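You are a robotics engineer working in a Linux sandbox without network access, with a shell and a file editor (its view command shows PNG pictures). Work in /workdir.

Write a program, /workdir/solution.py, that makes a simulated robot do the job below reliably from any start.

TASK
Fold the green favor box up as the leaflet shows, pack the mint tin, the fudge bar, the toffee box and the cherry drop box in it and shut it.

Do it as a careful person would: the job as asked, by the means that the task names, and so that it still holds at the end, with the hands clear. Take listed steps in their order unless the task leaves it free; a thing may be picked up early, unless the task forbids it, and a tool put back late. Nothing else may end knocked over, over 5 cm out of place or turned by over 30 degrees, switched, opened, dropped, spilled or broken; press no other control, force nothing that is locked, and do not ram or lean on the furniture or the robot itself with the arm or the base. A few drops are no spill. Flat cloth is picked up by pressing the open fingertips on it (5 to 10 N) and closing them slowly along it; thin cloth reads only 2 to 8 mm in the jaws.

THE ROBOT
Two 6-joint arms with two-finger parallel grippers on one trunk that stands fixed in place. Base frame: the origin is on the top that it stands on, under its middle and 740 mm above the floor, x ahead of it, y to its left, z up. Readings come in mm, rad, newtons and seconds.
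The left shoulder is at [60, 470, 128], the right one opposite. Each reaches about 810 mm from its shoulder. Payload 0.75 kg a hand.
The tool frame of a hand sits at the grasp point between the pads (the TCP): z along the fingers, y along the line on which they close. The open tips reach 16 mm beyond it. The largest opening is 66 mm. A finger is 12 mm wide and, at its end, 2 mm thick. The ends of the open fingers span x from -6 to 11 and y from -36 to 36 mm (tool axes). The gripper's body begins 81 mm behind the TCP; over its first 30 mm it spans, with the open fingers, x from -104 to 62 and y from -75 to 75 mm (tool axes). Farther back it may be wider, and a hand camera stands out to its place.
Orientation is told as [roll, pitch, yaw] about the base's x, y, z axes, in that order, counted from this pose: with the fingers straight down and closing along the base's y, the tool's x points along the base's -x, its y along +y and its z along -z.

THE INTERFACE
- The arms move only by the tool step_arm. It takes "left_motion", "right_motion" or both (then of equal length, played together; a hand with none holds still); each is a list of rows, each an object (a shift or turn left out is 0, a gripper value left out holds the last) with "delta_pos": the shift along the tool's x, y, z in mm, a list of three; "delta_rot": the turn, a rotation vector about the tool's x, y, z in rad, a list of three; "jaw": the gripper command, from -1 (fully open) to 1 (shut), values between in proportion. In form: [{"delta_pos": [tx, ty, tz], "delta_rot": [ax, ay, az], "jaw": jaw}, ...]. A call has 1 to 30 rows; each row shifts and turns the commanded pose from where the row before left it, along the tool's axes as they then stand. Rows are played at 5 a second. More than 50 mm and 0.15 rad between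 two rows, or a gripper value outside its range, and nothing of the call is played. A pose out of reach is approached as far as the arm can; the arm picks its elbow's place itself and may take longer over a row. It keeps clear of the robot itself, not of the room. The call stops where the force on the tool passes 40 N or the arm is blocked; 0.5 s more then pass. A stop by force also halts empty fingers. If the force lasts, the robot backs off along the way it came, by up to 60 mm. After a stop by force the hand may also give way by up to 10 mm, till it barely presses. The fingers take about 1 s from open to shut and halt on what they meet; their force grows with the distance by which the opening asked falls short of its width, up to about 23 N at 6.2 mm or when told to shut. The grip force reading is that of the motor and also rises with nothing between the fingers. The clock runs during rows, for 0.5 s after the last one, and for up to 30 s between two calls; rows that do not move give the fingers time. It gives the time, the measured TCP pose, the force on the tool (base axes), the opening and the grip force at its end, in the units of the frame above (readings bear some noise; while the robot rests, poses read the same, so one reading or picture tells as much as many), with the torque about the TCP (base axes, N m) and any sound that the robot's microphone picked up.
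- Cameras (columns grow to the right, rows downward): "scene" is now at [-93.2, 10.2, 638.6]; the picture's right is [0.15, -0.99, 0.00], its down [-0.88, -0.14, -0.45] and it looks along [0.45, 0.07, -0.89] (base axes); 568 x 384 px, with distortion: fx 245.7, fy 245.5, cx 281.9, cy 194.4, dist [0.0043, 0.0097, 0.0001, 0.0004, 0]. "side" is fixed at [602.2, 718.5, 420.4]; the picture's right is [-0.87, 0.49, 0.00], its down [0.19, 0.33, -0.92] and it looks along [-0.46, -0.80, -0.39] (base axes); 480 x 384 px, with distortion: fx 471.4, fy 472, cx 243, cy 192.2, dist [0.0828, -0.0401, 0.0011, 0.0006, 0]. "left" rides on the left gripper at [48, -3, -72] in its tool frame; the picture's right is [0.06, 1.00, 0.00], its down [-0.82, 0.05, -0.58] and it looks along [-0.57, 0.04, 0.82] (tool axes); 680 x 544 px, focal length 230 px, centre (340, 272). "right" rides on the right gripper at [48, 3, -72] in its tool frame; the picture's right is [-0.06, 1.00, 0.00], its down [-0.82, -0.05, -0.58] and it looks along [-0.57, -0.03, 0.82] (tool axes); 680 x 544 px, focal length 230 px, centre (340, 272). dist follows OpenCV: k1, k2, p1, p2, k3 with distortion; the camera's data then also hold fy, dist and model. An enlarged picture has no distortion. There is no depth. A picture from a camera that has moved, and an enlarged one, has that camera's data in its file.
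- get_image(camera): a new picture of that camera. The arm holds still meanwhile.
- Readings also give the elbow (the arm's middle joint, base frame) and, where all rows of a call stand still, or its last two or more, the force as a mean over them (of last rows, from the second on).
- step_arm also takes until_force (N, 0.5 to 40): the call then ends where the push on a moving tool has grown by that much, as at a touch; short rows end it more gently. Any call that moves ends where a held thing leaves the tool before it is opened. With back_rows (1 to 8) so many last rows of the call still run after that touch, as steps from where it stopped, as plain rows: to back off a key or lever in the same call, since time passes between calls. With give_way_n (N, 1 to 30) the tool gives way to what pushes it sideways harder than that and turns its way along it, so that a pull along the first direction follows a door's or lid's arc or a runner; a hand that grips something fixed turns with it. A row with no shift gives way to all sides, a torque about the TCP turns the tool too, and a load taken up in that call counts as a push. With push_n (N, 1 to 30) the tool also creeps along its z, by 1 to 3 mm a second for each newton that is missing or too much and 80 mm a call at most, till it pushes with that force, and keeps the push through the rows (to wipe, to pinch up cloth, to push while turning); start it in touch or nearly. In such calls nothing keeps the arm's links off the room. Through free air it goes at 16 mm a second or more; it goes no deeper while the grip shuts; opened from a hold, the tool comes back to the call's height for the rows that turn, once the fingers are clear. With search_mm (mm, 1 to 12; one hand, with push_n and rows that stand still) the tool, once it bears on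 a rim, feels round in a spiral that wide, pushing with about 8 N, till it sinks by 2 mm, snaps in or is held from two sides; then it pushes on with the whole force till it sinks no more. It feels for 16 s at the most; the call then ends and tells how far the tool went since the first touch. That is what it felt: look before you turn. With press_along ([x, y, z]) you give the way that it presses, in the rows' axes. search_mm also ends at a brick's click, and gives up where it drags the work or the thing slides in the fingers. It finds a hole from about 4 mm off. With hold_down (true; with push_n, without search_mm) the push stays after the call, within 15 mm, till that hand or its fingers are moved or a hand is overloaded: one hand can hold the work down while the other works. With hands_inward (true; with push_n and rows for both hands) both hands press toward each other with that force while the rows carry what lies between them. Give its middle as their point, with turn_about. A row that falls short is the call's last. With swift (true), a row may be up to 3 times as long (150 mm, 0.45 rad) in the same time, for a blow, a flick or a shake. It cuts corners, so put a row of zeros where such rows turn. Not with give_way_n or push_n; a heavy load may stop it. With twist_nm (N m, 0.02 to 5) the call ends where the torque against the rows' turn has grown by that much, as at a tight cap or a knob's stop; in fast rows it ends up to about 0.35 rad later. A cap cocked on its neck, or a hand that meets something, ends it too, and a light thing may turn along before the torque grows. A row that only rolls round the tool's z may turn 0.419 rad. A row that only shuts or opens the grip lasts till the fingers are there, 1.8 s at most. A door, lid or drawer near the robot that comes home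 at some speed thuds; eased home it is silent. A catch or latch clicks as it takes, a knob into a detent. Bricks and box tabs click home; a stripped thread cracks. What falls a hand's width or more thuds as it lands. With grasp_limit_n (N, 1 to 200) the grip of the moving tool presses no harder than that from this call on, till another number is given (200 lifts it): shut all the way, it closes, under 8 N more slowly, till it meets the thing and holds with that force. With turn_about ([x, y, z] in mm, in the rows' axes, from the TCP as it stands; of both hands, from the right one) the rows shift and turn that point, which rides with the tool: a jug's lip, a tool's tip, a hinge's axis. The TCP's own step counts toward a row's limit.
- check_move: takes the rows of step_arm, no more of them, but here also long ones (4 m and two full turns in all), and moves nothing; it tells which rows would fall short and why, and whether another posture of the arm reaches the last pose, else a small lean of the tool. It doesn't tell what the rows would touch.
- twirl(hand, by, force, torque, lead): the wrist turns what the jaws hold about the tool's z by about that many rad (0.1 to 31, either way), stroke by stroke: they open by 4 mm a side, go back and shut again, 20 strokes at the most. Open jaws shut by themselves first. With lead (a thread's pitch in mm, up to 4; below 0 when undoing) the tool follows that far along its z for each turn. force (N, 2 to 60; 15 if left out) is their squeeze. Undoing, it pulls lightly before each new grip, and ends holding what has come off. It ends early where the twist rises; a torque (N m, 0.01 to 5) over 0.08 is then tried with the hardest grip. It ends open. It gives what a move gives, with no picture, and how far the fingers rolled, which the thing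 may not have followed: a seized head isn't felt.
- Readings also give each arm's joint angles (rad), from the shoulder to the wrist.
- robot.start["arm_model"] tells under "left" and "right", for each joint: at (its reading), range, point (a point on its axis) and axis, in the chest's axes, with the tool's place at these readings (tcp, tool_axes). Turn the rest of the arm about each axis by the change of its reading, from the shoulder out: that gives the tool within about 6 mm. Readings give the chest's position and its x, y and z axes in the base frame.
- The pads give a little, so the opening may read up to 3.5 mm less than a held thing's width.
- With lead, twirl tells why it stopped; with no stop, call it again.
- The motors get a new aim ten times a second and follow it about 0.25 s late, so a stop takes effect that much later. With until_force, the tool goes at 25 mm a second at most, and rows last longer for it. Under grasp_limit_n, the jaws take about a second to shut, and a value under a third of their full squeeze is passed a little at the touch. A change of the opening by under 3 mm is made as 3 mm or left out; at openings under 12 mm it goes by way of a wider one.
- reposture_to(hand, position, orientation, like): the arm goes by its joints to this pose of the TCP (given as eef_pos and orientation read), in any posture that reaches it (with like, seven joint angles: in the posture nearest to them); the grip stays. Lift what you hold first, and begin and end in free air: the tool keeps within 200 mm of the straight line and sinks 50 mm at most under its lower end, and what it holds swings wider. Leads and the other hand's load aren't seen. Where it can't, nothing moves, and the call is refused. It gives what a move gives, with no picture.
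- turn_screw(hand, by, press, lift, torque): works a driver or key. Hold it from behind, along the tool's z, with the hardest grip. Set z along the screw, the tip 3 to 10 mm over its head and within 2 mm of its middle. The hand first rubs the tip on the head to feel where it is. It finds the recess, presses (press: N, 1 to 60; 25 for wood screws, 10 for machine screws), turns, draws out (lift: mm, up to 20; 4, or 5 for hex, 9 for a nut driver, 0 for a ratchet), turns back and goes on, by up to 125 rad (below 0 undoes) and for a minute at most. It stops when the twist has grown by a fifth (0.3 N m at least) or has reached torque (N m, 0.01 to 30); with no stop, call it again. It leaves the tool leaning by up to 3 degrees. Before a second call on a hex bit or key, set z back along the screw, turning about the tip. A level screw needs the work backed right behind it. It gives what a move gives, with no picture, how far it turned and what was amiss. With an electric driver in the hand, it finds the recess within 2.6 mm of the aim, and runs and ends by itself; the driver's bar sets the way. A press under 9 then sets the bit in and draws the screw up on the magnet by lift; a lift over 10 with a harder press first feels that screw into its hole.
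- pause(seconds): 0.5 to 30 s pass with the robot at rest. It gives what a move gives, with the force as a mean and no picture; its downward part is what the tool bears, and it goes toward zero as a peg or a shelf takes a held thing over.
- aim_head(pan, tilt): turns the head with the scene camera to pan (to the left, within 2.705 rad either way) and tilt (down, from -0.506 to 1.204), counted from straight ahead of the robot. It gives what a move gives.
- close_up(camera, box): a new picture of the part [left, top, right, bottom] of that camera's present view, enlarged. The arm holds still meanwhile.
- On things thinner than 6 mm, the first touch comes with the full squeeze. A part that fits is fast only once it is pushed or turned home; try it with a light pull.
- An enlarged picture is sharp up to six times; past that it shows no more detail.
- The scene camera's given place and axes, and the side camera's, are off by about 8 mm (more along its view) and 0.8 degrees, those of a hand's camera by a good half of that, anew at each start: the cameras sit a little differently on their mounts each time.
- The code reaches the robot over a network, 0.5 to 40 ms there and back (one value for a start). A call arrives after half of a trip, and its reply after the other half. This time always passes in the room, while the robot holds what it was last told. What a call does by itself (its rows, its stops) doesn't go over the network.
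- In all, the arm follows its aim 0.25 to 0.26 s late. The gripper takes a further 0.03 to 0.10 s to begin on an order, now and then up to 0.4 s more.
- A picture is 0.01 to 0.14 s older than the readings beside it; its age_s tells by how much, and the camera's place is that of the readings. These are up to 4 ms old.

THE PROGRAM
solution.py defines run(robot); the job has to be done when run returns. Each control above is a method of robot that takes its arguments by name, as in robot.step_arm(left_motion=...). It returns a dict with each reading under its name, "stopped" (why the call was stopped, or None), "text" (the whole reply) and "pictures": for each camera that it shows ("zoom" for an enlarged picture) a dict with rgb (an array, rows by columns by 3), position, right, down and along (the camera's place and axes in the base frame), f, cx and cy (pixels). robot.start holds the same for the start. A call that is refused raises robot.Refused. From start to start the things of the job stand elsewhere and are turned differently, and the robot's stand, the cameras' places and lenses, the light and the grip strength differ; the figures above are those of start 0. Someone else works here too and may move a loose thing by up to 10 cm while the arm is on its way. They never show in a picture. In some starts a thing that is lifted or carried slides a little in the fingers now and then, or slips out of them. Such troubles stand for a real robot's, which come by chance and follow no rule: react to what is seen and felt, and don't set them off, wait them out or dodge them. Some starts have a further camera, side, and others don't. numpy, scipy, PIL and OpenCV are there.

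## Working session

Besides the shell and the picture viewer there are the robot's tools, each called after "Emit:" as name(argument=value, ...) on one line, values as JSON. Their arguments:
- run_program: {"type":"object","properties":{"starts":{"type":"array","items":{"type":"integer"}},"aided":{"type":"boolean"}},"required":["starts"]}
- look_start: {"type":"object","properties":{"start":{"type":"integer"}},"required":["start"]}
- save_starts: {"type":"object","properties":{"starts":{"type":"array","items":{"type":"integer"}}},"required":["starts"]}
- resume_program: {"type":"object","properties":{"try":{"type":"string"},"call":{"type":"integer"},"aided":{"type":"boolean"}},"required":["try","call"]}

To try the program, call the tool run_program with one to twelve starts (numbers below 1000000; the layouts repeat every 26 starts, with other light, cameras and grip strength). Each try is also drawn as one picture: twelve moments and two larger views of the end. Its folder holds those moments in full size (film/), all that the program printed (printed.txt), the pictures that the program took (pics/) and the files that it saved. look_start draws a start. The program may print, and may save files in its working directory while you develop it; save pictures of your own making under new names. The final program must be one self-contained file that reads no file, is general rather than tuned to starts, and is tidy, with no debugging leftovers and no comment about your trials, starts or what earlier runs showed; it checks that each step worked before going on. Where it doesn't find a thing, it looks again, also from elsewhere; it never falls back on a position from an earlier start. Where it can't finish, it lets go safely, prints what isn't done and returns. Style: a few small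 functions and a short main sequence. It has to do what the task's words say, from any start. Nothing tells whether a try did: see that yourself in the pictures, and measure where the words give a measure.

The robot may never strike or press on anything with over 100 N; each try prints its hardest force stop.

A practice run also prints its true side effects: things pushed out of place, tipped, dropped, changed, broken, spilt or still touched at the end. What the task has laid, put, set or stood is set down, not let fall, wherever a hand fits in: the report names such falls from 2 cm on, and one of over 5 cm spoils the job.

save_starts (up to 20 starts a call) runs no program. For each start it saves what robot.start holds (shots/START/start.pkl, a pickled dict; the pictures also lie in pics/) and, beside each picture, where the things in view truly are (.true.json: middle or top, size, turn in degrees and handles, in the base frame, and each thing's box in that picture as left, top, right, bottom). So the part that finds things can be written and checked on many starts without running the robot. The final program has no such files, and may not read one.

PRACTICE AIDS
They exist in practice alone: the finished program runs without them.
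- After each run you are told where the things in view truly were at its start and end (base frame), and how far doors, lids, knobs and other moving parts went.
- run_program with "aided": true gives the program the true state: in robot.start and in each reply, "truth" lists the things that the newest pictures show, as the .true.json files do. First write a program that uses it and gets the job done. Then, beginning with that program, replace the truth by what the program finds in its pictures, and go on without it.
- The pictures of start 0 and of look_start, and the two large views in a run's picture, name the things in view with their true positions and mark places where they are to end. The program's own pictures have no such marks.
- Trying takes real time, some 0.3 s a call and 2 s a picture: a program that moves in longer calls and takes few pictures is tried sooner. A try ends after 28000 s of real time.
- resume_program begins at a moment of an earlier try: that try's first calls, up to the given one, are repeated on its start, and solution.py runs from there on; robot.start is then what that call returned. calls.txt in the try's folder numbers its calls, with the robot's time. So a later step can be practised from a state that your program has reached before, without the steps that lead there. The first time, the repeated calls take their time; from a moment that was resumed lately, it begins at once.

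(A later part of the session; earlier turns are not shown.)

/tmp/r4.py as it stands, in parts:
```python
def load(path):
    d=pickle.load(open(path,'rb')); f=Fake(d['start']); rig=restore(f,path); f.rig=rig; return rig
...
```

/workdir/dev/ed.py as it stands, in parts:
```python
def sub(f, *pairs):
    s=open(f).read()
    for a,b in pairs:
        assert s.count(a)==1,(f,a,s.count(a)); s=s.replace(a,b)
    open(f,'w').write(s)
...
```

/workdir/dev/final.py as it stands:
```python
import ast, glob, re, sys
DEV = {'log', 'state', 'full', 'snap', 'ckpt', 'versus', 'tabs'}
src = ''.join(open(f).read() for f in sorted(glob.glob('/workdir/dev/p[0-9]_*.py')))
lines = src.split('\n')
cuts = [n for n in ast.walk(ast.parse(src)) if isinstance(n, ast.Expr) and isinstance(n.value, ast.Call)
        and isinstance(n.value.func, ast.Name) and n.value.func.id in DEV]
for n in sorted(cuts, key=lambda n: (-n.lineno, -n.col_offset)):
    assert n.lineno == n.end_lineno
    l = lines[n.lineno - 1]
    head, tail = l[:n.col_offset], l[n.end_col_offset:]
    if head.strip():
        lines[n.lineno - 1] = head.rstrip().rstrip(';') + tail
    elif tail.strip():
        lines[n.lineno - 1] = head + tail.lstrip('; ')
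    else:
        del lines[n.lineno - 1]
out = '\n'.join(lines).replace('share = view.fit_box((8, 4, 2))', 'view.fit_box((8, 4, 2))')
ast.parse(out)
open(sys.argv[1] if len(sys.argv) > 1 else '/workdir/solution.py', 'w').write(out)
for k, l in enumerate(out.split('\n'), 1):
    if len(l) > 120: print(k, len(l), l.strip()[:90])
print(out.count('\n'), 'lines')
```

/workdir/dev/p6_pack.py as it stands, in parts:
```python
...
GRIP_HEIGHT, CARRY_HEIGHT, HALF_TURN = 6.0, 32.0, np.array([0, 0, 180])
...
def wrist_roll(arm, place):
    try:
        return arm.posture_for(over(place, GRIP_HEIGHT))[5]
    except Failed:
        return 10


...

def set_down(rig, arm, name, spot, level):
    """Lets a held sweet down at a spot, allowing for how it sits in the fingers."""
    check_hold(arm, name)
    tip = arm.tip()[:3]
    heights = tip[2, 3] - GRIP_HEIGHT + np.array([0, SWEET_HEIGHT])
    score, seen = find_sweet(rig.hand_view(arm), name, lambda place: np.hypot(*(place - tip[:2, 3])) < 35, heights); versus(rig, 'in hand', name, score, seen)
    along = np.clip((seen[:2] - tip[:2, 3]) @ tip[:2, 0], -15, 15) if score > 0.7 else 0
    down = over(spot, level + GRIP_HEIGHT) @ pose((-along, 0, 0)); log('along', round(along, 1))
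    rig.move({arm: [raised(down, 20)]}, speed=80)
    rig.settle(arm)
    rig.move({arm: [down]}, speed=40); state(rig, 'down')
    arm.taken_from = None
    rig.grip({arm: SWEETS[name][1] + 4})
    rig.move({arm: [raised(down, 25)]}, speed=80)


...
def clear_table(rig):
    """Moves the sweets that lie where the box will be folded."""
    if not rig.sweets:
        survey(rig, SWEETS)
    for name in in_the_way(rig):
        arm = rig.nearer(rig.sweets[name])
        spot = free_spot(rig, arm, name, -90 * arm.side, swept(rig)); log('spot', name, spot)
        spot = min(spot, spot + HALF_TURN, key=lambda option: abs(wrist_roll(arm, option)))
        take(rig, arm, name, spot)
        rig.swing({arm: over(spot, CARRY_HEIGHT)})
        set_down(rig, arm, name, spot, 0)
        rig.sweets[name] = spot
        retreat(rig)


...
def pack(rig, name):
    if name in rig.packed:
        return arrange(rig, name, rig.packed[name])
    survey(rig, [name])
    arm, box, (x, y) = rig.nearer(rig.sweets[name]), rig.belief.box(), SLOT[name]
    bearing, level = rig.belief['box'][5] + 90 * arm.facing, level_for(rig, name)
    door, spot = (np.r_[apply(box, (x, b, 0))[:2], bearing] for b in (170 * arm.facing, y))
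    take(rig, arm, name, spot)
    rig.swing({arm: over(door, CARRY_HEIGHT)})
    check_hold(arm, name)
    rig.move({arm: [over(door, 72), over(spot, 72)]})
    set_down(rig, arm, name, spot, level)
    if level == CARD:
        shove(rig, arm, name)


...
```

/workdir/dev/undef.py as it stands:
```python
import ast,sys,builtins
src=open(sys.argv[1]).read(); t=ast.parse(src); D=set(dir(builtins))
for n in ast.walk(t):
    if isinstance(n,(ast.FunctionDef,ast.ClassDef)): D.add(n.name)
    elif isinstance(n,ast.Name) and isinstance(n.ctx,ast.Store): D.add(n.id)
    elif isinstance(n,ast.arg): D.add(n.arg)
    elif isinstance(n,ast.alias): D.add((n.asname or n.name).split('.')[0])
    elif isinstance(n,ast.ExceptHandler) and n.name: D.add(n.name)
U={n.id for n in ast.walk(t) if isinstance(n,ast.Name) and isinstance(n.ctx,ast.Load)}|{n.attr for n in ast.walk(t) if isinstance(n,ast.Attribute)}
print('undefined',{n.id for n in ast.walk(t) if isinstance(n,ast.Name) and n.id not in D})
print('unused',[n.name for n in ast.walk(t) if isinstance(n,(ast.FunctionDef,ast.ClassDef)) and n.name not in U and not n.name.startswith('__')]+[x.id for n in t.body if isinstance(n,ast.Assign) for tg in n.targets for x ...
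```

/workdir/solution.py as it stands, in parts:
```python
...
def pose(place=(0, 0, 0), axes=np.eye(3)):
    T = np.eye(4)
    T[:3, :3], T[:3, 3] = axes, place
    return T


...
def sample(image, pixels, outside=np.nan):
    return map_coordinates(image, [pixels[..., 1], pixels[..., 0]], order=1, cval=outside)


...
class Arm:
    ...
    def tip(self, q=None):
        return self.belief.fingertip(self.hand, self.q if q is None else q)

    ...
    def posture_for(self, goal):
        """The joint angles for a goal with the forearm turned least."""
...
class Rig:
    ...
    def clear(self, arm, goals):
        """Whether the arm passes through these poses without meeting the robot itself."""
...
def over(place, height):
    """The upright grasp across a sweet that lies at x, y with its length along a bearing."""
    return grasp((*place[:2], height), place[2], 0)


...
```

```bash
cd /workdir && cat dev/p3_move.py; ls runs/092_start176339/pics | grep png | tr '\n' ' '
```

```text
# ---------------------------------------------------------------- moving

STIFFNESS = np.array([60, 265, 227, 78, 37, 10.4])
FRICTION = np.array([4, 16, 10, 4, 5, 4]) * 1e-3


def grasp(tip, bearing, lean, roll=0):
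    """A pose of the fingertips. The hand leans from upright toward a bearing. At roll 0 the fingers close
    across that bearing, with the camera underneath."""
    return pose(tip) @ turn(Z, bearing) @ turn(Y, lean) @ turn(Z, roll) @ turn(X, 180)


class Arm:
    """Plans in true poses of the fingertips and leads the soft joints by what their friction holds back."""

    def __init__(self, start, hand, belief):
        self.hand, self.side, self.belief, self.chain = hand, SIDE[hand], belief, belief.chains[hand]
        self.mount = np.linalg.inv(read_tool(start, hand) @ FINGERTIP) @ Picture(start['pictures'][hand]).told
        self.sag, self.calibrated, self.taken_from = np.zeros(3), False, None
        self.read(start)
        self.let_be()

    def read(self, reply):
        rough = np.array(reply[self.hand + '_joint angles'])[JOINTS]
        self.q = self.chain.solve(read_tool(reply, self.hand), rough)[0]
        self.gap = reply[self.hand + '_finger_gap']

    def let_be(self):
        """Takes the measured pose as the commanded one, as the robot does at the start and after a stop."""
        self.aim, self.command = self.q.copy(), self.chain.forward(self.q)
        self.heading, self.bias, self.push = np.zeros(6), np.zeros(6), np.zeros(3)

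    def tip(self, q=None):
        return self.belief.fingertip(self.hand, self.q if q is None else q)

    @property
    def goal(self):
        return self.tip(self.aim)

    @property
    def is_aside(self):
        return self.goal[2, 3] > 160 and abs(self.goal[1, 3]) > 280

    @property
    def facing(self):
        """The sign of the box's y on this arm's side."""
        return self.side if self.belief.box()[0, 0] > 0 else -self.side

    def at(self, tip, bearing, lean, roll=0, lower=0):
        """A grasp in the box frame, told as for the left hand and mirrored for the right. With the gap
        between the fingers given as lower, the point is that of the lower finger."""
        s = self.facing
        return self.belief.box() @ grasp(np.multiply(tip, (1, s, 1)), s * bearing, lean, s * roll) \
            @ pose((0, -s * np.sign(roll) * lower / 2, 0))

    def joints_for(self, goal, q):
        q, miss = self.chain.solve(goal, q, self.tip)
        if miss > 1 or (q < self.chain.range[:, 0] + 0.02).any() or (q > self.chain.range[:, 1] - 0.02).any():
            raise Failed(f'the {self.hand} hand cannot reach {np.round(goal[:3, 3])}')
        return q

    def posture_for(self, goal):
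        """The joint angles for a goal with the forearm turned least."""
        found = []
        for bend, roll in ((1, 0), (1, 2), (1, -2), (-1, 0), (-1, 2), (-1, -2)):
            try:
                found.append(self.joints_for(goal, np.r_[self.chain.rest[:3], 0, bend, roll]))
            except Failed:
                pass
        if not found:
            raise Failed(f'the {self.hand} hand cannot reach {np.round(goal[:3, 3])}')
        return min(found, key=lambda q: abs(q[3]) + (q[4] < 0))

    def row(self, q, push):
        """The row that takes the joints to q, with the fingertips pushing with a force (N) on what they touch."""
        self.heading = np.clip(self.heading + (q - self.aim) / 1e-3, -1, 1)
        self.bias *= np.exp(-np.abs(q - self.aim) / 0.04)
        self.aim, self.push = q, push
        strain = self.chain.jacobian(q)[:3].T @ push / 1000 / STIFFNESS
        self.heading = np.clip(self.heading + 0.3 * strain / FRICTION, -1, 1)
        lag = FRICTION * self.heading
        reach = np.hypot(*(apply(self.chain.forward(q), (0, 0, -100)) - self.chain.points[1])[:2])
        lag[1] += (reach - 330) * (2.2e-5 * self.heading[1] - 5.5e-5)
        command = pose(-self.sag) @ self.chain.forward(q + lag + self.bias + strain)
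        step = np.linalg.inv(self.command) @ command
        self.command = command
        return {'delta_pos': step[:3, 3].tolist(), 'delta_rot': rotvec(step).tolist()}


class Rig:
    def __init__(self, robot):
        self.robot, self.reply = robot, robot.start
        self.belief = Belief({hand: Chain(robot.start, hand) for hand in HANDS})
        self.arms = self.left, self.right = [Arm(robot.start, hand, self.belief) for hand in HANDS]
        self.scene = Picture(robot.start['pictures']['scene'])
        self.edge, self.ends, self.gains, self.sweets, self.packed, self.clicks = None, None, {}, {}, {}, 0

    def both(self, value):
        return dict.fromkeys(self.arms, value)

    def nearer(self, place):
        return self.left if place[1] > 0 else self.right

    def call(self, control, **arguments):
        self.reply = getattr(self.robot, control)(**arguments)
        self.clicks += self.reply['text'].count('click')
        for arm in self.arms if control in ('step_arm', 'pause') else ():
            arm.read(self.reply)
        return self.reply

    def play(self, plans, gap=None, **options):
        """Plays each arm's list of joint angles and pushes. Card that slips from the fingers is no cause to stop."""
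        gap, slips = gap or {}, 0
        while any(plans.values()):
            rows = {arm: [arm.row(*step) if step else {} for step in plan[:30]] for arm, plan in plans.items()}
            for arm in gap:
                rows[arm][0]['jaw'] = 1 - 2 * gap[arm] / OPEN
            stop = self.call('step_arm', **{arm.hand + '_motion': rows[arm] for arm in rows}, **options)['stopped']
            done = 30
            if 'short by' in self.reply['text']:
                stop = 'the pose is out of reach'
            if stop:
                log('STOP', stop)
                for arm in self.arms:
                    arm.let_be()
                slips += 1
                if 'left the tool' not in stop or slips > 3 or any(arm.taken_from is not None for arm in plans):
                    raise Failed('a move was stopped: ' + stop)
                done = int(re.search(r'row (\d+)', stop)[1]) - 1
            plans = {arm: plan[done:] for arm, plan in plans.items()}

    def move(self, paths, speed=120, gap=None, push=None):
        """Leads each arm through its list of poses, at a speed in mm/s. The fingers go to their gap at
        once; the push (N, per arm) is reached by the end of the first stretch."""
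        plans = {arm: [(arm.aim, arm.push)] for arm in paths}
        for goals in zip(*paths.values()):
            starts = [arm.tip(plan[-1][0]) for arm, plan in plans.items()]
            pushes = [(plan[-1][1], np.array((push or {}).get(arm, (0, 0, 0)), float)) for arm, plan in plans.items()]
            span = max(max(np.linalg.norm(b[:3, 3] - a[:3, 3]) * 5 / speed,
                           np.linalg.norm(rotvec(a.T @ b)) / min(0.09, speed / 700), np.linalg.norm(g - f) / 2.5)
                       for a, b, (f, g) in zip(starts, goals, pushes))
            count = max(1, int(np.ceil(span - 0.1)))
            for share in np.arange(1, count + 1) / count:
                for (arm, plan), a, b, (f, g) in zip(plans.items(), starts, goals, pushes):
                    plan.append((arm.joints_for(between(a, b, share), plan[-1][0]), f + share * (g - f)))
        self.play({arm: plan[1:] for arm, plan in plans.items()}, gap)

    def swing(self, goals, gap=None):
        """Takes arms by their joints to poses in free air, and learns there how far they sag."""
        ways = {arm: np.linspace(arm.aim, arm.posture_for(goal), 41) for arm, goal in goals.items()}
        steps = [np.linalg.inv(arm.tip(p)) @ arm.tip(q) for arm, way in ways.items() for p, q in zip(way, way[1:])]
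        count = int(np.ceil(40 * max(max(np.linalg.norm(T[:3, 3]) / 30, np.linalg.norm(rotvec(T)) / 0.1)
                                     for T in steps)))
        count = max(count, *(int(np.abs(way[-1] - way[0]).max() / 0.14) + 1 for way in ways.values()))
        self.play({arm: [(q, np.zeros(3)) for q in np.linspace(way[0], way[-1], count + 1)[1:]]
                   for arm, way in ways.items()}, gap)
        for arm in goals:
            arm.sag = np.clip(arm.sag + 0.3 * (arm.tip() - arm.goal)[:3, 3], -8, 8)

    def clear(self, arm, goals):
        """Whether the arm passes through these poses without meeting the robot itself."""
        way = list(np.linspace(arm.aim, arm.posture_for(goals[0]), 9)[1:])
        for goal in goals[1:]:
            way.append(arm.joints_for(goal, way[-1]))
        poses = [arm.command] + [arm.chain.forward(q) for q in way]
        steps = [np.linalg.inv(a) @ b for a, b in zip(poses, poses[1:])]
        rows = [{'delta_pos': step[:3, 3].tolist(), 'delta_rot': rotvec(step).tolist()} for step in steps]
        return 'fall short' not in self.call('check_move', **{arm.hand + '_motion': rows})['text']

    def settle(self, *arms, within=0.7):
        """Corrects the commands of hands in free air till they stand at their goals."""
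        for _ in range(5):
            off = [arm for arm in arms if np.linalg.norm((arm.tip() - arm.goal)[:3, 3]) > within]
            if not off:
                return
            for arm in off:
                error = arm.aim - arm.q
                matters = np.linalg.norm(arm.chain.jacobian(arm.q)[:3], axis=0) * np.abs(error) > within / 2
                back = matters & (error * arm.heading < 0)
                arm.heading = np.where(back, np.sign(error), arm.heading)
                bias = np.where(back, -0.35 * FRICTION * arm.heading, arm.bias + 0.9 * error * matters)
                arm.bias = bias.clip(-0.04, 0.04)
            self.play({arm: [(arm.aim, arm.push)] for arm in off})

    def upthrust(self, arm):
        return self.reply[arm.hand + '_force'][2]

    def grip(self, gaps, force=200):
        self.play({arm: [None] for arm in gaps}, gaps, grasp_limit_n=force)

    def wait(self, seconds):
        self.call('pause', seconds=seconds)

    def picture(self, camera, box=None):
        """A new picture, enlarged to a box if one is given. A camera's first one sets its colour balance."""
        if box is None:
            data = self.call('get_image', camera=camera)['pictures'][camera]
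        else:
            data = self.call('close_up', camera=camera, box=box.tolist())['pictures']['zoom']
        if camera not in self.gains:
            self.gains[camera] = balance(data['rgb'])
        return Picture(data, self.gains[camera])

    def hand_view(self, arm):
        return View(self.belief, self.picture(arm.hand), arm)

    def scene_view(self, points=None, margin=6):
        """The head's picture, enlarged to the part that shows the points if any are given."""
        if points is None:
            return View(self.belief, self.picture('scene'))
        pixels = self.scene.project(self.scene.told @ nudge(self.belief['scene']), np.array(points, float))
        size = np.array(self.scene.rgb.shape[1::-1])
        box = np.r_[np.clip(pixels.min(0) - margin, 0, size - 20), np.clip(pixels.max(0) + margin, 20, size)]
        return View(self.belief, self.picture('scene', box))
000_left.png 000_right.png 000_scene.png 000_side.png 002_scene.png 004_scene.png 005_left.png 006_right.png 008_left.png 009_right.png 012_left.png 013_right.png 016_left.png 017_right.png 019_left.png 020_right.png 023_left.png 024_right.png 025_zoom.png 026_scene.png 028_zoom.png 029_zoom.png 034_right.png 036_right.png 045_right.png 063_left.png 065_left.png 079_left.png 092_zoom.png 093_zoom.png 099_zoom.png 102_zoom.png 104_zoom.png 111_zoom.png 117_zoom.png 129_zoom.png 140_zoom.png 178_zoom.png 186_zoom.png 210_zoom.png 230_zoom.png 231_zoom.png 298_zoom.png 314_zoom.png 315_zoom.png 319_right.png 349_zoom.png 350_zoom.png 351_zoom.png 352_zoom.png 357_right.png 359_right.png 369_right.png 385_zoom.png 386_zoom.png 387_zoom.png 388_zoom.png 392_right.png 394_right.png 407_zoom.png 408_zoom.png 409_zoom.png 410_zoom.png 415_right.png 417_right.png 428_right.png 444_zoom.png 445_zoom.png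 446_zoom.png 447_zoom.png 451_left.png 453_left.png 464_left.png 476_zoom.png 477_zoom.png 478_zoom.png 479_zoom.png 484_left.png 513_zoom.png 514_zoom.png 515_zoom.png 516_zoom.png 520_left.png 522_left.png 537_zoom.png 538_zoom.png 539_zoom.png 540_zoom.png 544_left.png 546_left.png 558_left.png 571_zoom.png 572_zoom.png 655_zoom.png 657_left.png 
```

```bash
cd /workdir && ls runs/092_start371892/pics | grep png | tr '\n' ' '; python3 - <<'E'
import cv2, numpy as np
d='/workdir/runs/092_start176339/pics/'
names=['388_zoom','394_right','410_zoom','417_right','515_zoom','522_left','539_zoom','546_left']
ims=[]
for n in names:
    a=cv2.resize(cv2.imread(d+n+'.png'),(400,320)); cv2.putText(a,n,(4,18),0,.6,(0,0,255),2); ims.append(a)
cv2.imwrite('/workdir/tmp/v.png',np.vstack([np.hstack(ims[:4]),np.hstack(ims[4:])]))
E
sed -n '392,408p;520,538p' runs/092_start176339/calls.txt
```

```text
000_left.png 000_right.png 000_scene.png 000_side.png 002_scene.png 004_scene.png 005_left.png 006_right.png 008_left.png 009_right.png 012_left.png 013_right.png 016_left.png 017_right.png 019_left.png 020_right.png 023_left.png 024_right.png 025_zoom.png 026_scene.png 028_zoom.png 029_zoom.png 034_right.png 036_right.png 047_right.png 062_left.png 064_left.png 077_left.png 089_zoom.png 090_zoom.png 096_zoom.png 099_zoom.png 101_zoom.png 108_zoom.png 114_zoom.png 126_zoom.png 142_zoom.png 180_zoom.png 185_zoom.png 211_zoom.png 231_zoom.png 232_zoom.png 299_zoom.png 315_zoom.png 316_zoom.png 320_right.png 322_right.png 334_right.png 349_zoom.png 350_zoom.png 351_zoom.png 352_zoom.png 357_right.png 359_right.png 378_zoom.png 379_zoom.png 380_zoom.png 381_zoom.png 385_right.png 388_right.png 398_right.png 408_zoom.png 409_zoom.png 410_zoom.png 411_zoom.png 415_left.png 418_left.png 422_zoom.png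 423_zoom.png 424_zoom.png 425_zoom.png 429_left.png 431_left.png 443_left.png 455_zoom.png 456_zoom.png 457_zoom.png 458_zoom.png 462_left.png 464_left.png 481_left.png 494_zoom.png 495_zoom.png 566_zoom.png 568_left.png 392 565.1 s step_arm
393 566.0 s step_arm
394 567.0 s step_arm
395 568.5 s step_arm
396 570.4 s step_arm
397 571.1 s step_arm
398 572.2 s step_arm
399 575.6 s step_arm
400 575.6 s close_up
401 575.9 s close_up
402 575.9 s close_up
403 576.0 s close_up
404 576.2 s check_move
405 578.4 s step_arm
406 579.5 s step_arm
407 579.5 s get_image
408 580.5 s step_arm
520 677.8 s step_arm
521 678.7 s step_arm
522 679.8 s step_arm
523 683.2 s step_arm
524 683.2 s close_up
525 683.5 s close_up
526 686.8 s step_arm
527 688.5 s step_arm
528 689.2 s step_arm
529 689.9 s step_arm
530 690.6 s step_arm
531 691.9 s step_arm
532 698.5 s step_arm
533 699.2 s step_arm
534 701.0 s step_arm
535 701.7 s step_arm
536 702.4 s step_arm
537 703.1 s step_arm
538 704.4 s step_arm
```

View /workdir/tmp/v.png

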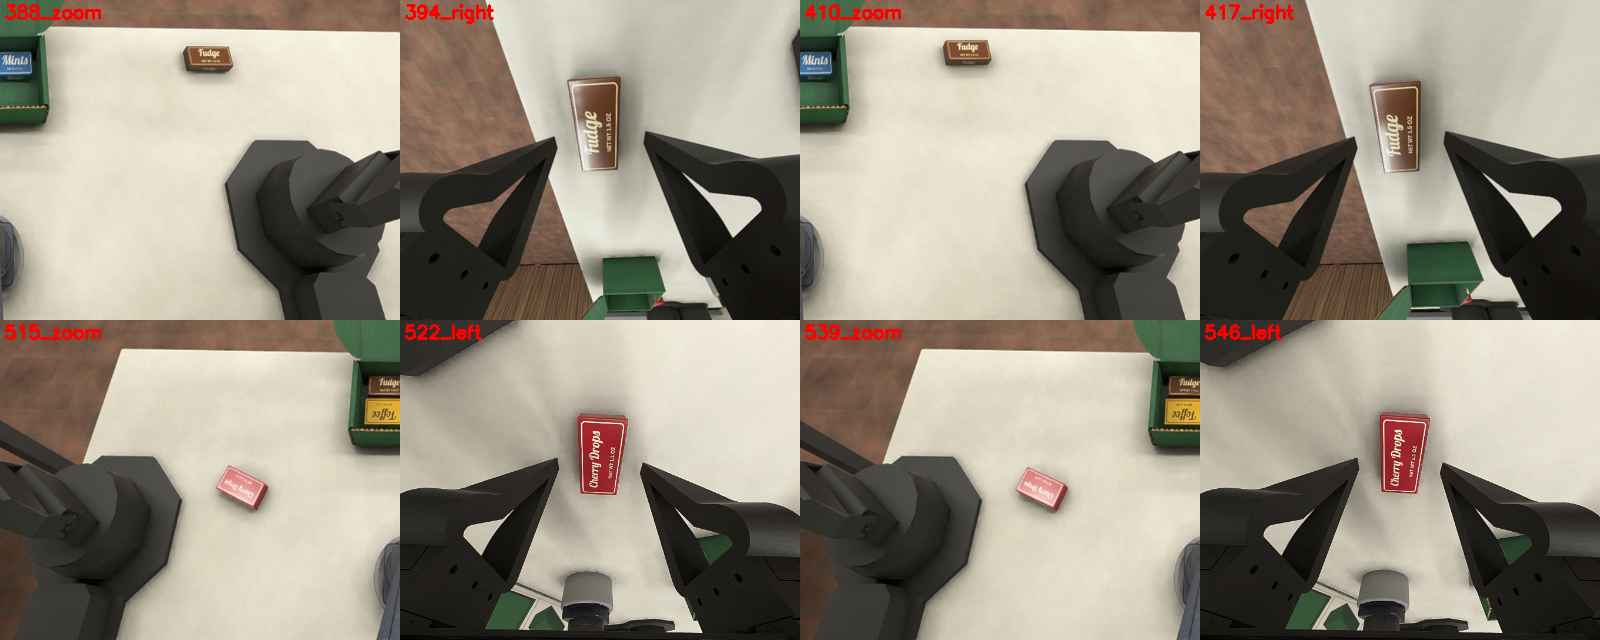

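```bash
cd /workdir && python3 - <<'E'
import cv2, numpy as np
d='/workdir/runs/092_start371892/pics/'
names=['352_zoom','359_right','381_zoom','388_right']
ims=[]
for n in names:
    a=cv2.resize(cv2.imread(d+n+'.png'),(400,320)); cv2.putText(a,n,(4,18),0,.6,(0,0,255),2); ims.append(a)
cv2.imwrite('/workdir/tmp/v.png',np.hstack(ims))
E
cat dev/p8_run.py; grep -n "^HOME\|OVERHANG *=\|HOME *=" solution.py; grep -n "rig.edge" solution.py; ls shots | head -50
```

```text
# ---------------------------------------------------------------- the job

def free_hands(rig):
    """Lets go of whatever the hands are at. A sweet that is still in a hand is put back first."""
    for arm in rig.arms:
        place, arm.taken_from = arm.taken_from, None
        with suppress(Failed):
            if place is not None:
                rig.grip({arm: 0})
                if arm.gap > 10:
                    rise(rig, arm, 72)
                    rig.swing({arm: over(place, 72)})
                    rig.move({arm: [over(place, GRIP_HEIGHT)]}, speed=60)
            if not arm.is_aside:
                let_go(rig, arm, gap=min(arm.gap + 20, OPEN))


def carry_out(rig, act, is_done, tries):
    for _ in range(tries):
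        try:
            act(rig)
        except Failed as trouble:
            print('Trouble:', trouble); log('TROUBLE', trouble); state(rig, 'trouble')
            free_hands(rig)
        retreat(rig)
        if is_done(rig):
            return
        log('NOT DONE')
    raise Failed(f'no success in {tries} tries')


STEPS = [
    ('find the box', calibrate, is_calibrated, 2),
    ('make room on the table', clear_table, table_is_clear, 10),
    ('lay the box to the edge', square_up, is_square, 3),
    ('fold the front wall', raise_front, front_stands, 3),
    ('turn the box round', turn_round, is_turned, 3),
    ('fold the back wall', raise_back, back_stands, 3),
    ('fold the ears', fold_ears, ears_are_in, 3),
    ('fold the side walls', fold_sides, sides_stand, 3),
    ('lock the tabs', lock_sides, tabs_have_clicked, 3),
    *((f'pack the {name}', partial(pack, name=name), partial(is_packed, name=name), 7) for name in SLOT),
    ('shut the lid', shut_lid, is_shut, 4),
]


def run(robot):
    rig = Rig(robot)
    for k, (_, act, is_done, tries) in enumerate(STEPS):
        try:
            carry_out(rig, act, is_done, tries)
        except (Failed, robot.Refused) as trouble:
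            with suppress(Failed, robot.Refused):
                free_hands(rig)
                retreat(rig)
            print(f'Stopped: {trouble}. Not done:', '; '.join(step[0] for step in STEPS[k:]))
            return
    print('The box is folded, packed and shut.')
810:OVERHANG, HOME = 82, (230, 0, -180)
800:    rig.edge = find_edge(view, (380, 0), 0, (180, 420))[0]
801:    rig.ends = [find_edge(view, (rig.edge - 60, 660 * side), 90 * side, (124, 50))[1] for side in (-1, 1)]
909:        if near(rig, rig.edge - OVERHANG, 0, 4):
911:        box, goal = rig.belief.box(), pose((rig.edge - OVERHANG, 0, 0))
915:        rig.belief.x[rig.belief.index['box']] = rig.edge - OVERHANG, 0, 0, 0, 0, 0
921:    return near(rig, rig.edge - OVERHANG, 0, 5)
928:    bearing, lean = (np.interp(rig.edge, (365, 425), ends) for ends in ((52, 66), (50, 58)))
960:    arm, goal = rig.left, (rig.edge - OVERHANG - 4, 0, -180)
976:    return near(rig, rig.edge - OVERHANG - 4, -180, 10)
1185:    yield [rig.scene_view([(x, arm.side * y, 0) for x in (-40, rig.edge) for y in (40, 580)]) for arm in rig.arms]
1198:    return (-50 < place[0] < rig.edge and rig.ends[0] < place[1] < rig.ends[1]
1235:    square, turned = (rig.edge - OVERHANG, 0, 0), (rig.edge - OVERHANG - 4, 0, -180)
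1253:    grid = [(x, arm.side * y) for x in range(15, int(rig.edge) - 44, 10) for y in range(180, 560, 10)]
0
1
10
1001
1002
1003
1004
1005
1006
1007
1008
1009
1010
1011
1012
1013
1014
1015
1016
1017
1018
1019
1020
1021
1022
1023
1024
1025
1026
1027
1028
1029
1030
1031
1032
1033
1034
1035
1036
1037
1038
1039
1040
11
12
13
14
15
16
17
```

View /workdir/tmp/v.png

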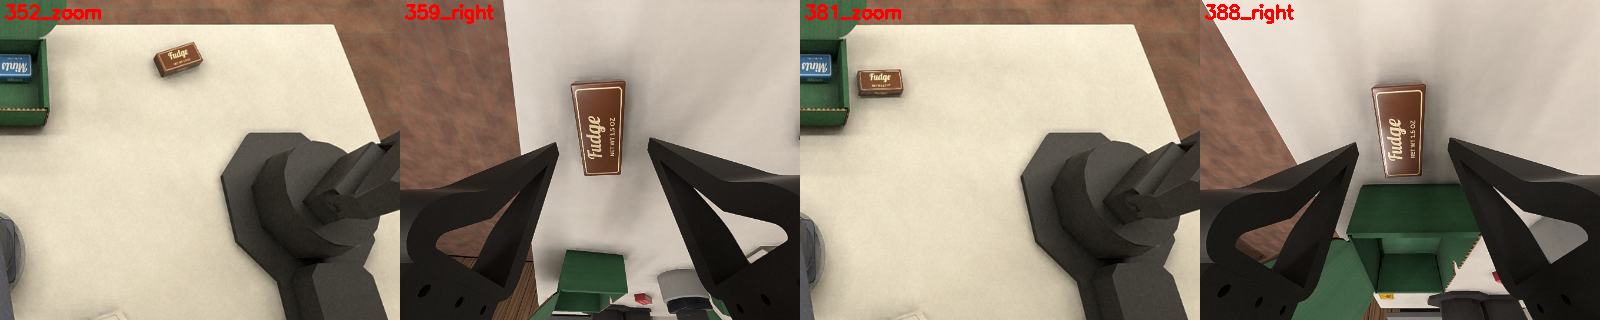

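```bash
cd /workdir && cat > /tmp/bulge.py <<'E'
import sys, pickle, numpy as np
sys.path.insert(0,'/workdir')
import solution as S
class R: pass
r=R(); r.start=pickle.load(open('/workdir/shots/0/start.pkl','rb'))
rig=S.Rig(r); arm=rig.right
print(arm.chain.points[0])
def path(a,b,n=1):
    pts=[]
    ps=np.linspace(a,b,n+1)
    for p,q in zip(ps,ps[1:]):
        qa,qb=arm.posture_for(S.over(p,32)),arm.posture_for(S.over(q,32))
        pts+=[arm.tip(x)[:3,3] for x in np.linspace(qa,qb,21)]
    return np.array(pts)
door=np.array([240,-170,90.])
for x,y in [(250,-340),(250,-390),(260,-420),(270,-450),(270,-500),(270,-550),(300,-400),(300,-500),(15,-260),(-30,-250),(120,-270)]:
    out=[]
    for n in (1,2):
        try:
            P=path(np.array([x,y,90.]),door,n); out.append((round(P[:,0].max()-max(x,240)),round(P[:,2].min()),round(P[:,2].max()), round(np.hypot(*(P[:,:2]-arm.chain.points[0][:2]).T).min())))
        except S.Failed as e: out.append(str(e))
    print((x,y),out)
E
python3 /tmp/bulge.py; grep -h "spot" runs/0[5-8]*/printed.txt | grep -o "\[.*\]" | sort | uniq -c | sort -rn | head -40
```

```text
[  59.9 -470.1   80.1]
(250, -340) [(10, 32, 37, 230), (2, 32, 33, 230)]
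(250, -390) [(21, 32, 39, 206), (5, 32, 34, 206)]
(260, -420) [(25, 32, 39, 206), (5, 32, 35, 206)]
(270, -450) [(29, 32, 38, 211), (5, 32, 35, 211)]
(270, -500) [(45, 32, 38, 212), (9, 32, 36, 212)]
(270, -550) [(62, 32, 37, 225), (14, 32, 37, 224)]
(300, -400) [(6, 32, 35, 250), (0, 32, 33, 250)]
(300, -500) [(30, 32, 35, 242), (4, 32, 35, 242)]
(15, -260) [(0, 32, 38, 215), (0, 32, 34, 215)]
(-30, -250) [(0, 32, 36, 238), (0, 32, 34, 238)]
(120, -270) [(0, 32, 39, 209), (0, 32, 34, 209)]
```

```bash
cd /workdir && cp -r dev /tmp/dev_v7 && cat dev/ed.py && python3 - <<'E'
import sys; sys.path.insert(0,'/workdir/dev')
from ed import sub
import os; os.chdir('/workdir/dev')
sub('p6_pack.py',
("def set_down(rig, arm, name, spot, level):",
'''def carry(rig, arm, place):
    """Swings a held sweet low over the table. An arc that would near the table's edge is drawn in halfway."""
    goal = over(place, CARRY_HEIGHT)
    halfway = arm.tip((arm.aim + arm.posture_for(goal)) / 2)
    drawn_in = pose((rig.edge - 50 - halfway[0, 3], 0, 0)) @ halfway
    if halfway[0, 3] > rig.edge - 35 and rig.clear(arm, [drawn_in]):
        rig.swing({arm: drawn_in})
    rig.swing({arm: goal})


def set_down(rig, arm, name, spot, level):'''),
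("rig.swing({arm: over(spot, CARRY_HEIGHT)})","carry(rig, arm, spot)"),
("rig.swing({arm: over(door, CARRY_HEIGHT)})","carry(rig, arm, door)"))
E
python3 dev/final.py; python3 dev/undef.py solution.py; diff /tmp/final_v7.py solution.py
cat > /tmp/bulge.py <<'E'
import sys, pickle, numpy as np
sys.path.insert(0,'/workdir')
import solution as S
class R: pass
r=R(); r.start=pickle.load(open('/workdir/shots/0/start.pkl','rb'))
rig=S.Rig(r)
pts=[]
def swing(goals):
    for arm,g in goals.items():
        q=arm.posture_for(g); pts.extend(arm.tip(x)[:3,3] for x in np.linspace(arm.aim,q,15)); jumps.append(np.abs(q-arm.aim).max()); arm.aim=q
rig.swing=swing; rig.clear=lambda a,g: bool(a.posture_for(g[0]) is not None)
rng=np.random.default_rng(0)
for edge in (290,300,320,350,400):
    rig.edge=edge; worst=[]; used=0
    for _ in range(60):
        arm=rig.arms[rng.integers(2)]
        while True:
            p=np.array([rng.uniform(200,edge-45),arm.side*rng.uniform(300,560),rng.uniform(-180,180)])
            if np.hypot(*(p[:2]-arm.chain.points[0][:2]))>195: break
        door=np.array([min(240,edge-65),arm.side*170,-180-90*arm.side])
        p=min(p,p+S.HALF_TURN,key=lambda o:abs(S.wrist_roll(arm,o)-S.wrist_roll(arm,door)))
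        arm.aim=arm.posture_for(S.over(p,32)); pts.clear(); jumps=[]
        S.carry(rig,arm,door); P=np.array(pts); used+=len(jumps)>1
        worst.append((edge-P[:,0].max(),P[:,2].min(),max(jumps),np.hypot(*(P[:,:2]-arm.chain.points[0][:2]).T).min()))
    w=np.array(worst); print(edge,'drawn in',used,'margin',w[:,0].min().round(),'lowest',w[:,1].min().round(),'joint',w[:,2].max().round(2),'radius',w[:,3].min().round())
E
python3 /tmp/bulge.py
```

```text
def sub(f, *pairs):
    s=open(f).read()
    for a,b in pairs:
        assert s.count(a)==1,(f,a,s.count(a)); s=s.replace(a,b)
    open(f,'w').write(s)
def part(f, a, b=None):
    s=open(f).read(); i=s.index(a); return s[i:s.index(b,i)] if b else s[i:]
1684 lines
undefined set()
unused ['run']
1350a1351,1360
> def carry(rig, arm, place):
>     """Swings a held sweet low over the table. An arc that would near the table's edge is drawn in halfway."""
>     goal = over(place, CARRY_HEIGHT)
>     halfway = arm.tip((arm.aim + arm.posture_for(goal)) / 2)
>     drawn_in = pose((rig.edge - 50 - halfway[0, 3], 0, 0)) @ halfway
>     if halfway[0, 3] > rig.edge - 35 and rig.clear(arm, [drawn_in]):
>         rig.swing({arm: drawn_in})
>     rig.swing({arm: goal})
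> 
> 
1381c1391
<         rig.swing({arm: over(spot, CARRY_HEIGHT)})
---
>         carry(rig, arm, spot)
1443c1453
<     rig.swing({arm: over(door, CARRY_HEIGHT)})
---
>     carry(rig, arm, door)
290 drawn in 9 margin 30.0 lowest 32.0 joint 1.52 radius 195.0
300 drawn in 16 margin 31.0 lowest 32.0 joint 1.55 radius 196.0
320 drawn in 21 margin 33.0 lowest 32.0 joint 1.46 radius 196.0
350 drawn in 12 margin 31.0 lowest 32.0 joint 1.54 radius 199.0
400 drawn in 0 margin 37.0 lowest 32.0 joint 1.56 radius 198.0
```

```bash
cd /workdir && cp solution.py /tmp/final_v8.py && python3 - <<'E'
import glob, random
used={int(d.split('start')[-1]) for d in glob.glob('/workdir/runs/*_start*')}|{int(d.split('/')[-1]) for d in glob.glob('/workdir/shots/*') if d.split('/')[-1].isdigit()}
random.seed(92)
order=[7,20,12,6,22,14]+[k for k in random.sample(range(26),26) if k not in (7,20,12,6,22,14)]+random.sample(range(26),10)
out=[]
for k in order:
    n=random.randrange(100,38000)*26+k; assert n not in used; out.append(n)
for i in range(0,36,12): print(out[i:i+12])
E
```

```text
[703281, 62524, 467648, 282288, 308512, 376780, 308347, 390510, 244132, 822241, 14193, 649930]
[490831, 496234, 491805, 171423, 972841, 906413, 97743, 589300, 644717, 239486, 525401, 559238]
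[126466, 162069, 846341, 836937, 263141, 508435, 547823, 239646, 627862, 375520, 960999, 935075]
```

Emit:
run_program(starts=[703281,62524,467648,282288,308512,376780,308347,390510,244132,822241,14193,649930])

```text
start 703281: the program ran to its end; ended at 814 s after 557 calls; force stops 0; side effects: none; picture: runs/093_start703281/film.png
truly, at the start (base frame, mm): green favor box middle [220.0, -121.0, 2.0], turned 85.0 degrees; mint tin middle [80.0, -299.0, 9.0], turned 0.0 degrees; green favor box inside top [216.0, -121.0, 3.0], turned 85.0 degrees; fudge bar middle [235.0, -371.0, 9.0], turned -94.0 degrees; toffee box middle [225.0, 150.0, 9.0], turned 79.0 degrees; cherry drop box middle [113.0, 320.0, 9.0], turned 68.0 degrees; green favor box right front ear middle [308.0, -15.0, 2.0], turned to -0.0 degrees (shut 90.0, open 0.0); green favor box right outer wall middle [230.0, -2.0, 2.0], turned to -0.0 degrees (shut 90.0, open 0.0); green favor box right wall top middle [233.0, 28.0, 2.0], turned to 0.0 degrees (shut 90.0, open 0.0); green favor box right inner wall middle [235.0, 57.0, 2.0], turned to 0.0 degrees (shut 90.0, open 0.0); green favor box front wall middle [300.0, -128.0, 2.0], turned to 0.0 degrees (shut 90.0, open 0.0); green favor box right back ear middle [151.0, -2.0, 2.0], turned to 0.0 degrees (shut 90.0, open 0.0); green favor box back wall middle [139.0, -114.0, 2.0], turned to -0.0 degrees (shut 90.0, open 0.0); green favor box right lid wing middle [69.0, -7.0, 2.0], turned to 0.0 degrees (shut 90.0, open 0.0); green favor box left front ear middle [289.0, -241.0, 2.0], turned to -0.0 degrees (shut 90.0, open 0.0); green favor box left outer wall middle [210.0, -241.0, 2.0], turned to -0.0 degrees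 (shut 90.0, open 0.0)
truly, at the end (base frame, mm): green favor box middle [241.0, 2.0, 2.0], turned -93.0 degrees; mint tin middle [270.0, -44.0, 12.0], turned -93.0 degrees; green favor box inside top [245.0, 2.0, 3.0], turned -93.0 degrees; fudge bar middle [278.0, 35.0, 12.0], turned -93.0 degrees; toffee box middle [236.0, 43.0, 12.0], turned 87.0 degrees; cherry drop box middle [228.0, -35.0, 12.0], turned 87.0 degrees; green favor box left wall top middle [246.0, 92.0, 55.0], turned to 89.2 degrees (shut 90.0, open 0.0); green favor box right wall top middle [236.0, -88.0, 55.0], turned to 90.3 degrees (shut 90.0, open 0.0); green favor box left outer wall middle [247.0, 95.0, 28.0], turned to 89.5 degrees (shut 90.0, open 0.0); green favor box right back ear middle [266.0, -90.0, 26.0], turned to 89.5 degrees (shut 90.0, open 0.0); green favor box left back ear middle [276.0, 90.0, 26.0], turned to 89.5 degrees (shut 90.0, open 0.0); green favor box right outer wall middle [236.0, -91.0, 28.0], turned to 89.5 degrees (shut 90.0, open 0.0); green favor box left inner wall middle [246.0, 88.0, 29.0], turned to 90.0 degrees (shut 90.0, open 0.0); green favor box left lid wing middle [246.0, 84.0, 33.0], turned to 88.8 degrees (shut 90.0, open 0.0); green favor box right inner wall middle [236.0, -84.0, 28.0], turned to 88.9 degrees (shut 90.0, open 0.0); green favor box right lid wing middle [236.0, -80.0, 33.0], turned to 88.8 degrees (shut 90.0, open 0.0)
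truly, parts that move: green favor box right front ear turns from 90 (shut) to 0 (open) degrees: -0 at the start, -37.9 to 154.5 on the way, 89.5 at the end; green favor box right outer wall turns from 90 (shut) to 0 (open) degrees: -0 at the start, -0 to 90.5 on the way, 89.5 at the end; green favor box right wall top turns from 90 (shut) to 0 (open) degrees: 0 at the start, 0 to 99.1 on the way, 90.3 at the end; green favor box right inner wall turns from 90 (shut) to 0 (open) degrees: 0 at the start, 0 to 109.6 on the way, 88.9 at the end; green favor box front wall turns from 90 (shut) to 0 (open) degrees: 0 at the start, 0 to 149.1 on the way, 89 at the end; green favor box right back ear turns from 90 (shut) to 0 (open) degrees: 0 at the start, -70.4 to 151.7 on the way, 89.5 at the end; green favor box back wall turns from 90 (shut) to 0 (open) degrees: -0 at the start, -0 to 158.4 on the way, 91.4 at the end; green favor box right lid wing turns from 90 (shut) to 0 (open) degrees: 0 at the start, -1.4 to 111.2 on the way, 88.8 at the end
Trouble: the mint tin had to be drawn clear first
Trouble: the cherry drop box had to be drawn clear first
The box is folded, packed and shut.

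start 62524: the program ran to its end; ended at 796 s after 529 calls; force stops 0; side effects: none; picture: runs/093_start62524/film.png
truly, at the start (base frame, mm): green favor box middle [162.0, 11.0, 2.0], turned 81.0 degrees; mint tin middle [122.0, -286.0, 9.0], turned -12.0 degrees; green favor box inside top [158.0, 11.0, 3.0], turned 81.0 degrees; fudge bar middle [245.0, -244.0, 9.0], turned -134.0 degrees; toffee box middle [2.0, 231.0, 9.0], turned -23.0 degrees; cherry drop box middle [134.0, 340.0, 9.0], turned -162.0 degrees; green favor box left front ear middle [222.0, -114.0, 2.0], turned to -0.0 degrees (shut 90.0, open 0.0); green favor box front wall middle [241.0, -2.0, 2.0], turned to 0.0 degrees (shut 90.0, open 0.0); green favor box right front ear middle [258.0, 110.0, 2.0], turned to -0.0 degrees (shut 90.0, open 0.0); green favor box right inner wall middle [190.0, 188.0, 2.0], turned to 0.0 degrees (shut 90.0, open 0.0); green favor box right wall top middle [186.0, 159.0, 2.0], turned to 0.0 degrees (shut 90.0, open 0.0); green favor box right outer wall middle [181.0, 129.0, 2.0], turned to -0.0 degrees (shut 90.0, open 0.0); green favor box left outer wall middle [143.0, -108.0, 2.0], turned to -0.0 degrees (shut 90.0, open 0.0); green favor box left wall top middle [139.0, -137.0, 2.0], turned to 0.0 degrees (shut 90.0, open 0.0); green favor box left inner wall middle [134.0, -166.0, 2.0], turned to 0.0 degrees (shut 90.0, open 0.0); green favor box right back ear middle [102.0, 135.0, 2.0], turned to 0.0 degrees (shut 90.0, open 0.0)
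truly, at the end (base frame, mm): green favor box middle [234.0, 7.0, 2.0], turned -94.0 degrees; mint tin middle [263.0, -41.0, 12.0], turned -94.0 degrees; green favor box inside top [238.0, 7.0, 3.0], turned -94.0 degrees; fudge bar middle [271.0, 41.0, 12.0], turned -94.0 degrees; toffee box middle [228.0, 53.0, 12.0], turned 87.0 degrees; cherry drop box middle [220.0, -27.0, 12.0], turned -93.0 degrees; green favor box left wall top middle [240.0, 98.0, 55.0], turned to 90.1 degrees (shut 90.0, open 0.0); green favor box left outer wall middle [240.0, 101.0, 28.0], turned to 89.5 degrees (shut 90.0, open 0.0); green favor box right wall top middle [228.0, -83.0, 55.0], turned to 89.8 degrees (shut 90.0, open 0.0); green favor box left back ear middle [269.0, 95.0, 26.0], turned to 89.5 degrees (shut 90.0, open 0.0); green favor box left inner wall middle [239.0, 94.0, 29.0], turned to 89.2 degrees (shut 90.0, open 0.0); green favor box left lid wing middle [239.0, 90.0, 33.0], turned to 88.8 degrees (shut 90.0, open 0.0); green favor box left front ear middle [209.0, 99.0, 27.0], turned to 89.5 degrees (shut 90.0, open 0.0); green favor box right back ear middle [258.0, -84.0, 26.0], turned to 89.5 degrees (shut 90.0, open 0.0); green favor box right outer wall middle [228.0, -86.0, 28.0], turned to 89.5 degrees (shut 90.0, open 0.0); green favor box right inner wall middle [228.0, -79.0, 29.0], turned to 89.4 degrees (shut 90.0, open 0.0)
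truly, parts that move: green favor box left front ear turns from 90 (shut) to 0 (open) degrees: -0 at the start, -72 to 152.4 on the way, 89.5 at the end; green favor box front wall turns from 90 (shut) to 0 (open) degrees: 0 at the start, 0 to 158.9 on the way, 89 at the end; green favor box right front ear turns from 90 (shut) to 0 (open) degrees: -0 at the start, -72 to 155.8 on the way, 89.5 at the end; green favor box right inner wall turns from 90 (shut) to 0 (open) degrees: 0 at the start, 0 to 110.4 on the way, 89.4 at the end; green favor box right wall top turns from 90 (shut) to 0 (open) degrees: 0 at the start, 0 to 98.3 on the way, 89.8 at the end; green favor box right outer wall turns from 90 (shut) to 0 (open) degrees: -0 at the start, -0 to 90.5 on the way, 89.5 at the end; green favor box left outer wall turns from 90 (shut) to 0 (open) degrees: -0 at the start, -0 to 90.5 on the way, 89.5 at the end; green favor box left wall top turns from 90 (shut) to 0 (open) degrees: 0 at the start, 0 to 99 on the way, 90.1 at the end
Trouble: a move was stopped: stopped in row 2 (right hand): the held thing left the tool; the commanded pose is now the measured one
Trouble: the mint tin is not where it was
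Trouble: the cherry drop box had to be drawn clear first
The box is folded, packed and shut.

start 467648: the program ran to its end; ended at 784 s after 524 calls; force stops 0; side effects: none; picture: runs/093_start467648/film.png
truly, at the start (base frame, mm): green favor box middle [173.0, -8.0, 2.0], turned 87.0 degrees; mint tin middle [201.0, -425.0, 9.0], turned 142.0 degrees; green favor box inside top [169.0, -8.0, 3.0], turned 87.0 degrees; fudge bar middle [297.0, -240.0, 9.0], turned 105.0 degrees; toffee box middle [62.0, 280.0, 9.0], turned 73.0 degrees; cherry drop box middle [237.0, 323.0, 9.0], turned -154.0 degrees; green favor box left front ear middle [247.0, -125.0, 2.0], turned to -0.0 degrees (shut 90.0, open 0.0); green favor box right front ear middle [258.0, 101.0, 2.0], turned to -0.0 degrees (shut 90.0, open 0.0); green favor box left inner wall middle [165.0, -187.0, 2.0], turned to 0.0 degrees (shut 90.0, open 0.0); green favor box left wall top middle [166.0, -158.0, 2.0], turned to 0.0 degrees (shut 90.0, open 0.0); green favor box left outer wall middle [167.0, -128.0, 2.0], turned to -0.0 degrees (shut 90.0, open 0.0); green favor box right wall top middle [180.0, 141.0, 2.0], turned to 0.0 degrees (shut 90.0, open 0.0); green favor box right outer wall middle [179.0, 112.0, 2.0], turned to -0.0 degrees (shut 90.0, open 0.0); green favor box right inner wall middle [182.0, 171.0, 2.0], turned to 0.0 degrees (shut 90.0, open 0.0); green favor box front wall middle [253.0, -12.0, 2.0], turned to 0.0 degrees (shut 90.0, open 0.0); green favor box left back ear middle [89.0, -118.0, 2.0], turned to 0.0 degrees (shut 90.0, open 0.0)
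truly, at the end (base frame, mm): green favor box middle [238.0, -3.0, 2.0], turned -95.0 degrees; mint tin middle [266.0, -46.0, 12.0], turned -95.0 degrees; green favor box inside top [242.0, -4.0, 3.0], turned -95.0 degrees; fudge bar middle [276.0, 31.0, 12.0], turned 84.0 degrees; toffee box middle [233.0, 38.0, 12.0], turned 85.0 degrees; cherry drop box middle [222.0, -38.0, 12.0], turned -95.0 degrees; green favor box left wall top middle [246.0, 87.0, 55.0], turned to 90.5 degrees (shut 90.0, open 0.0); green favor box right wall top middle [230.0, -93.0, 55.0], turned to 89.8 degrees (shut 90.0, open 0.0); green favor box right back ear middle [260.0, -96.0, 26.0], turned to 89.5 degrees (shut 90.0, open 0.0); green favor box left outer wall middle [246.0, 90.0, 28.0], turned to 89.5 degrees (shut 90.0, open 0.0); green favor box right outer wall middle [230.0, -96.0, 28.0], turned to 89.5 degrees (shut 90.0, open 0.0); green favor box left back ear middle [276.0, 84.0, 26.0], turned to 89.5 degrees (shut 90.0, open 0.0); green favor box left inner wall middle [246.0, 83.0, 28.0], turned to 88.7 degrees (shut 90.0, open 0.0); green favor box right inner wall middle [230.0, -89.0, 29.0], turned to 89.4 degrees (shut 90.0, open 0.0); green favor box left lid wing middle [245.0, 79.0, 33.0], turned to 88.8 degrees (shut 90.0, open 0.0); green favor box right lid wing middle [231.0, -85.0, 33.0], turned to 88.8 degrees (shut 90.0, open 0.0)
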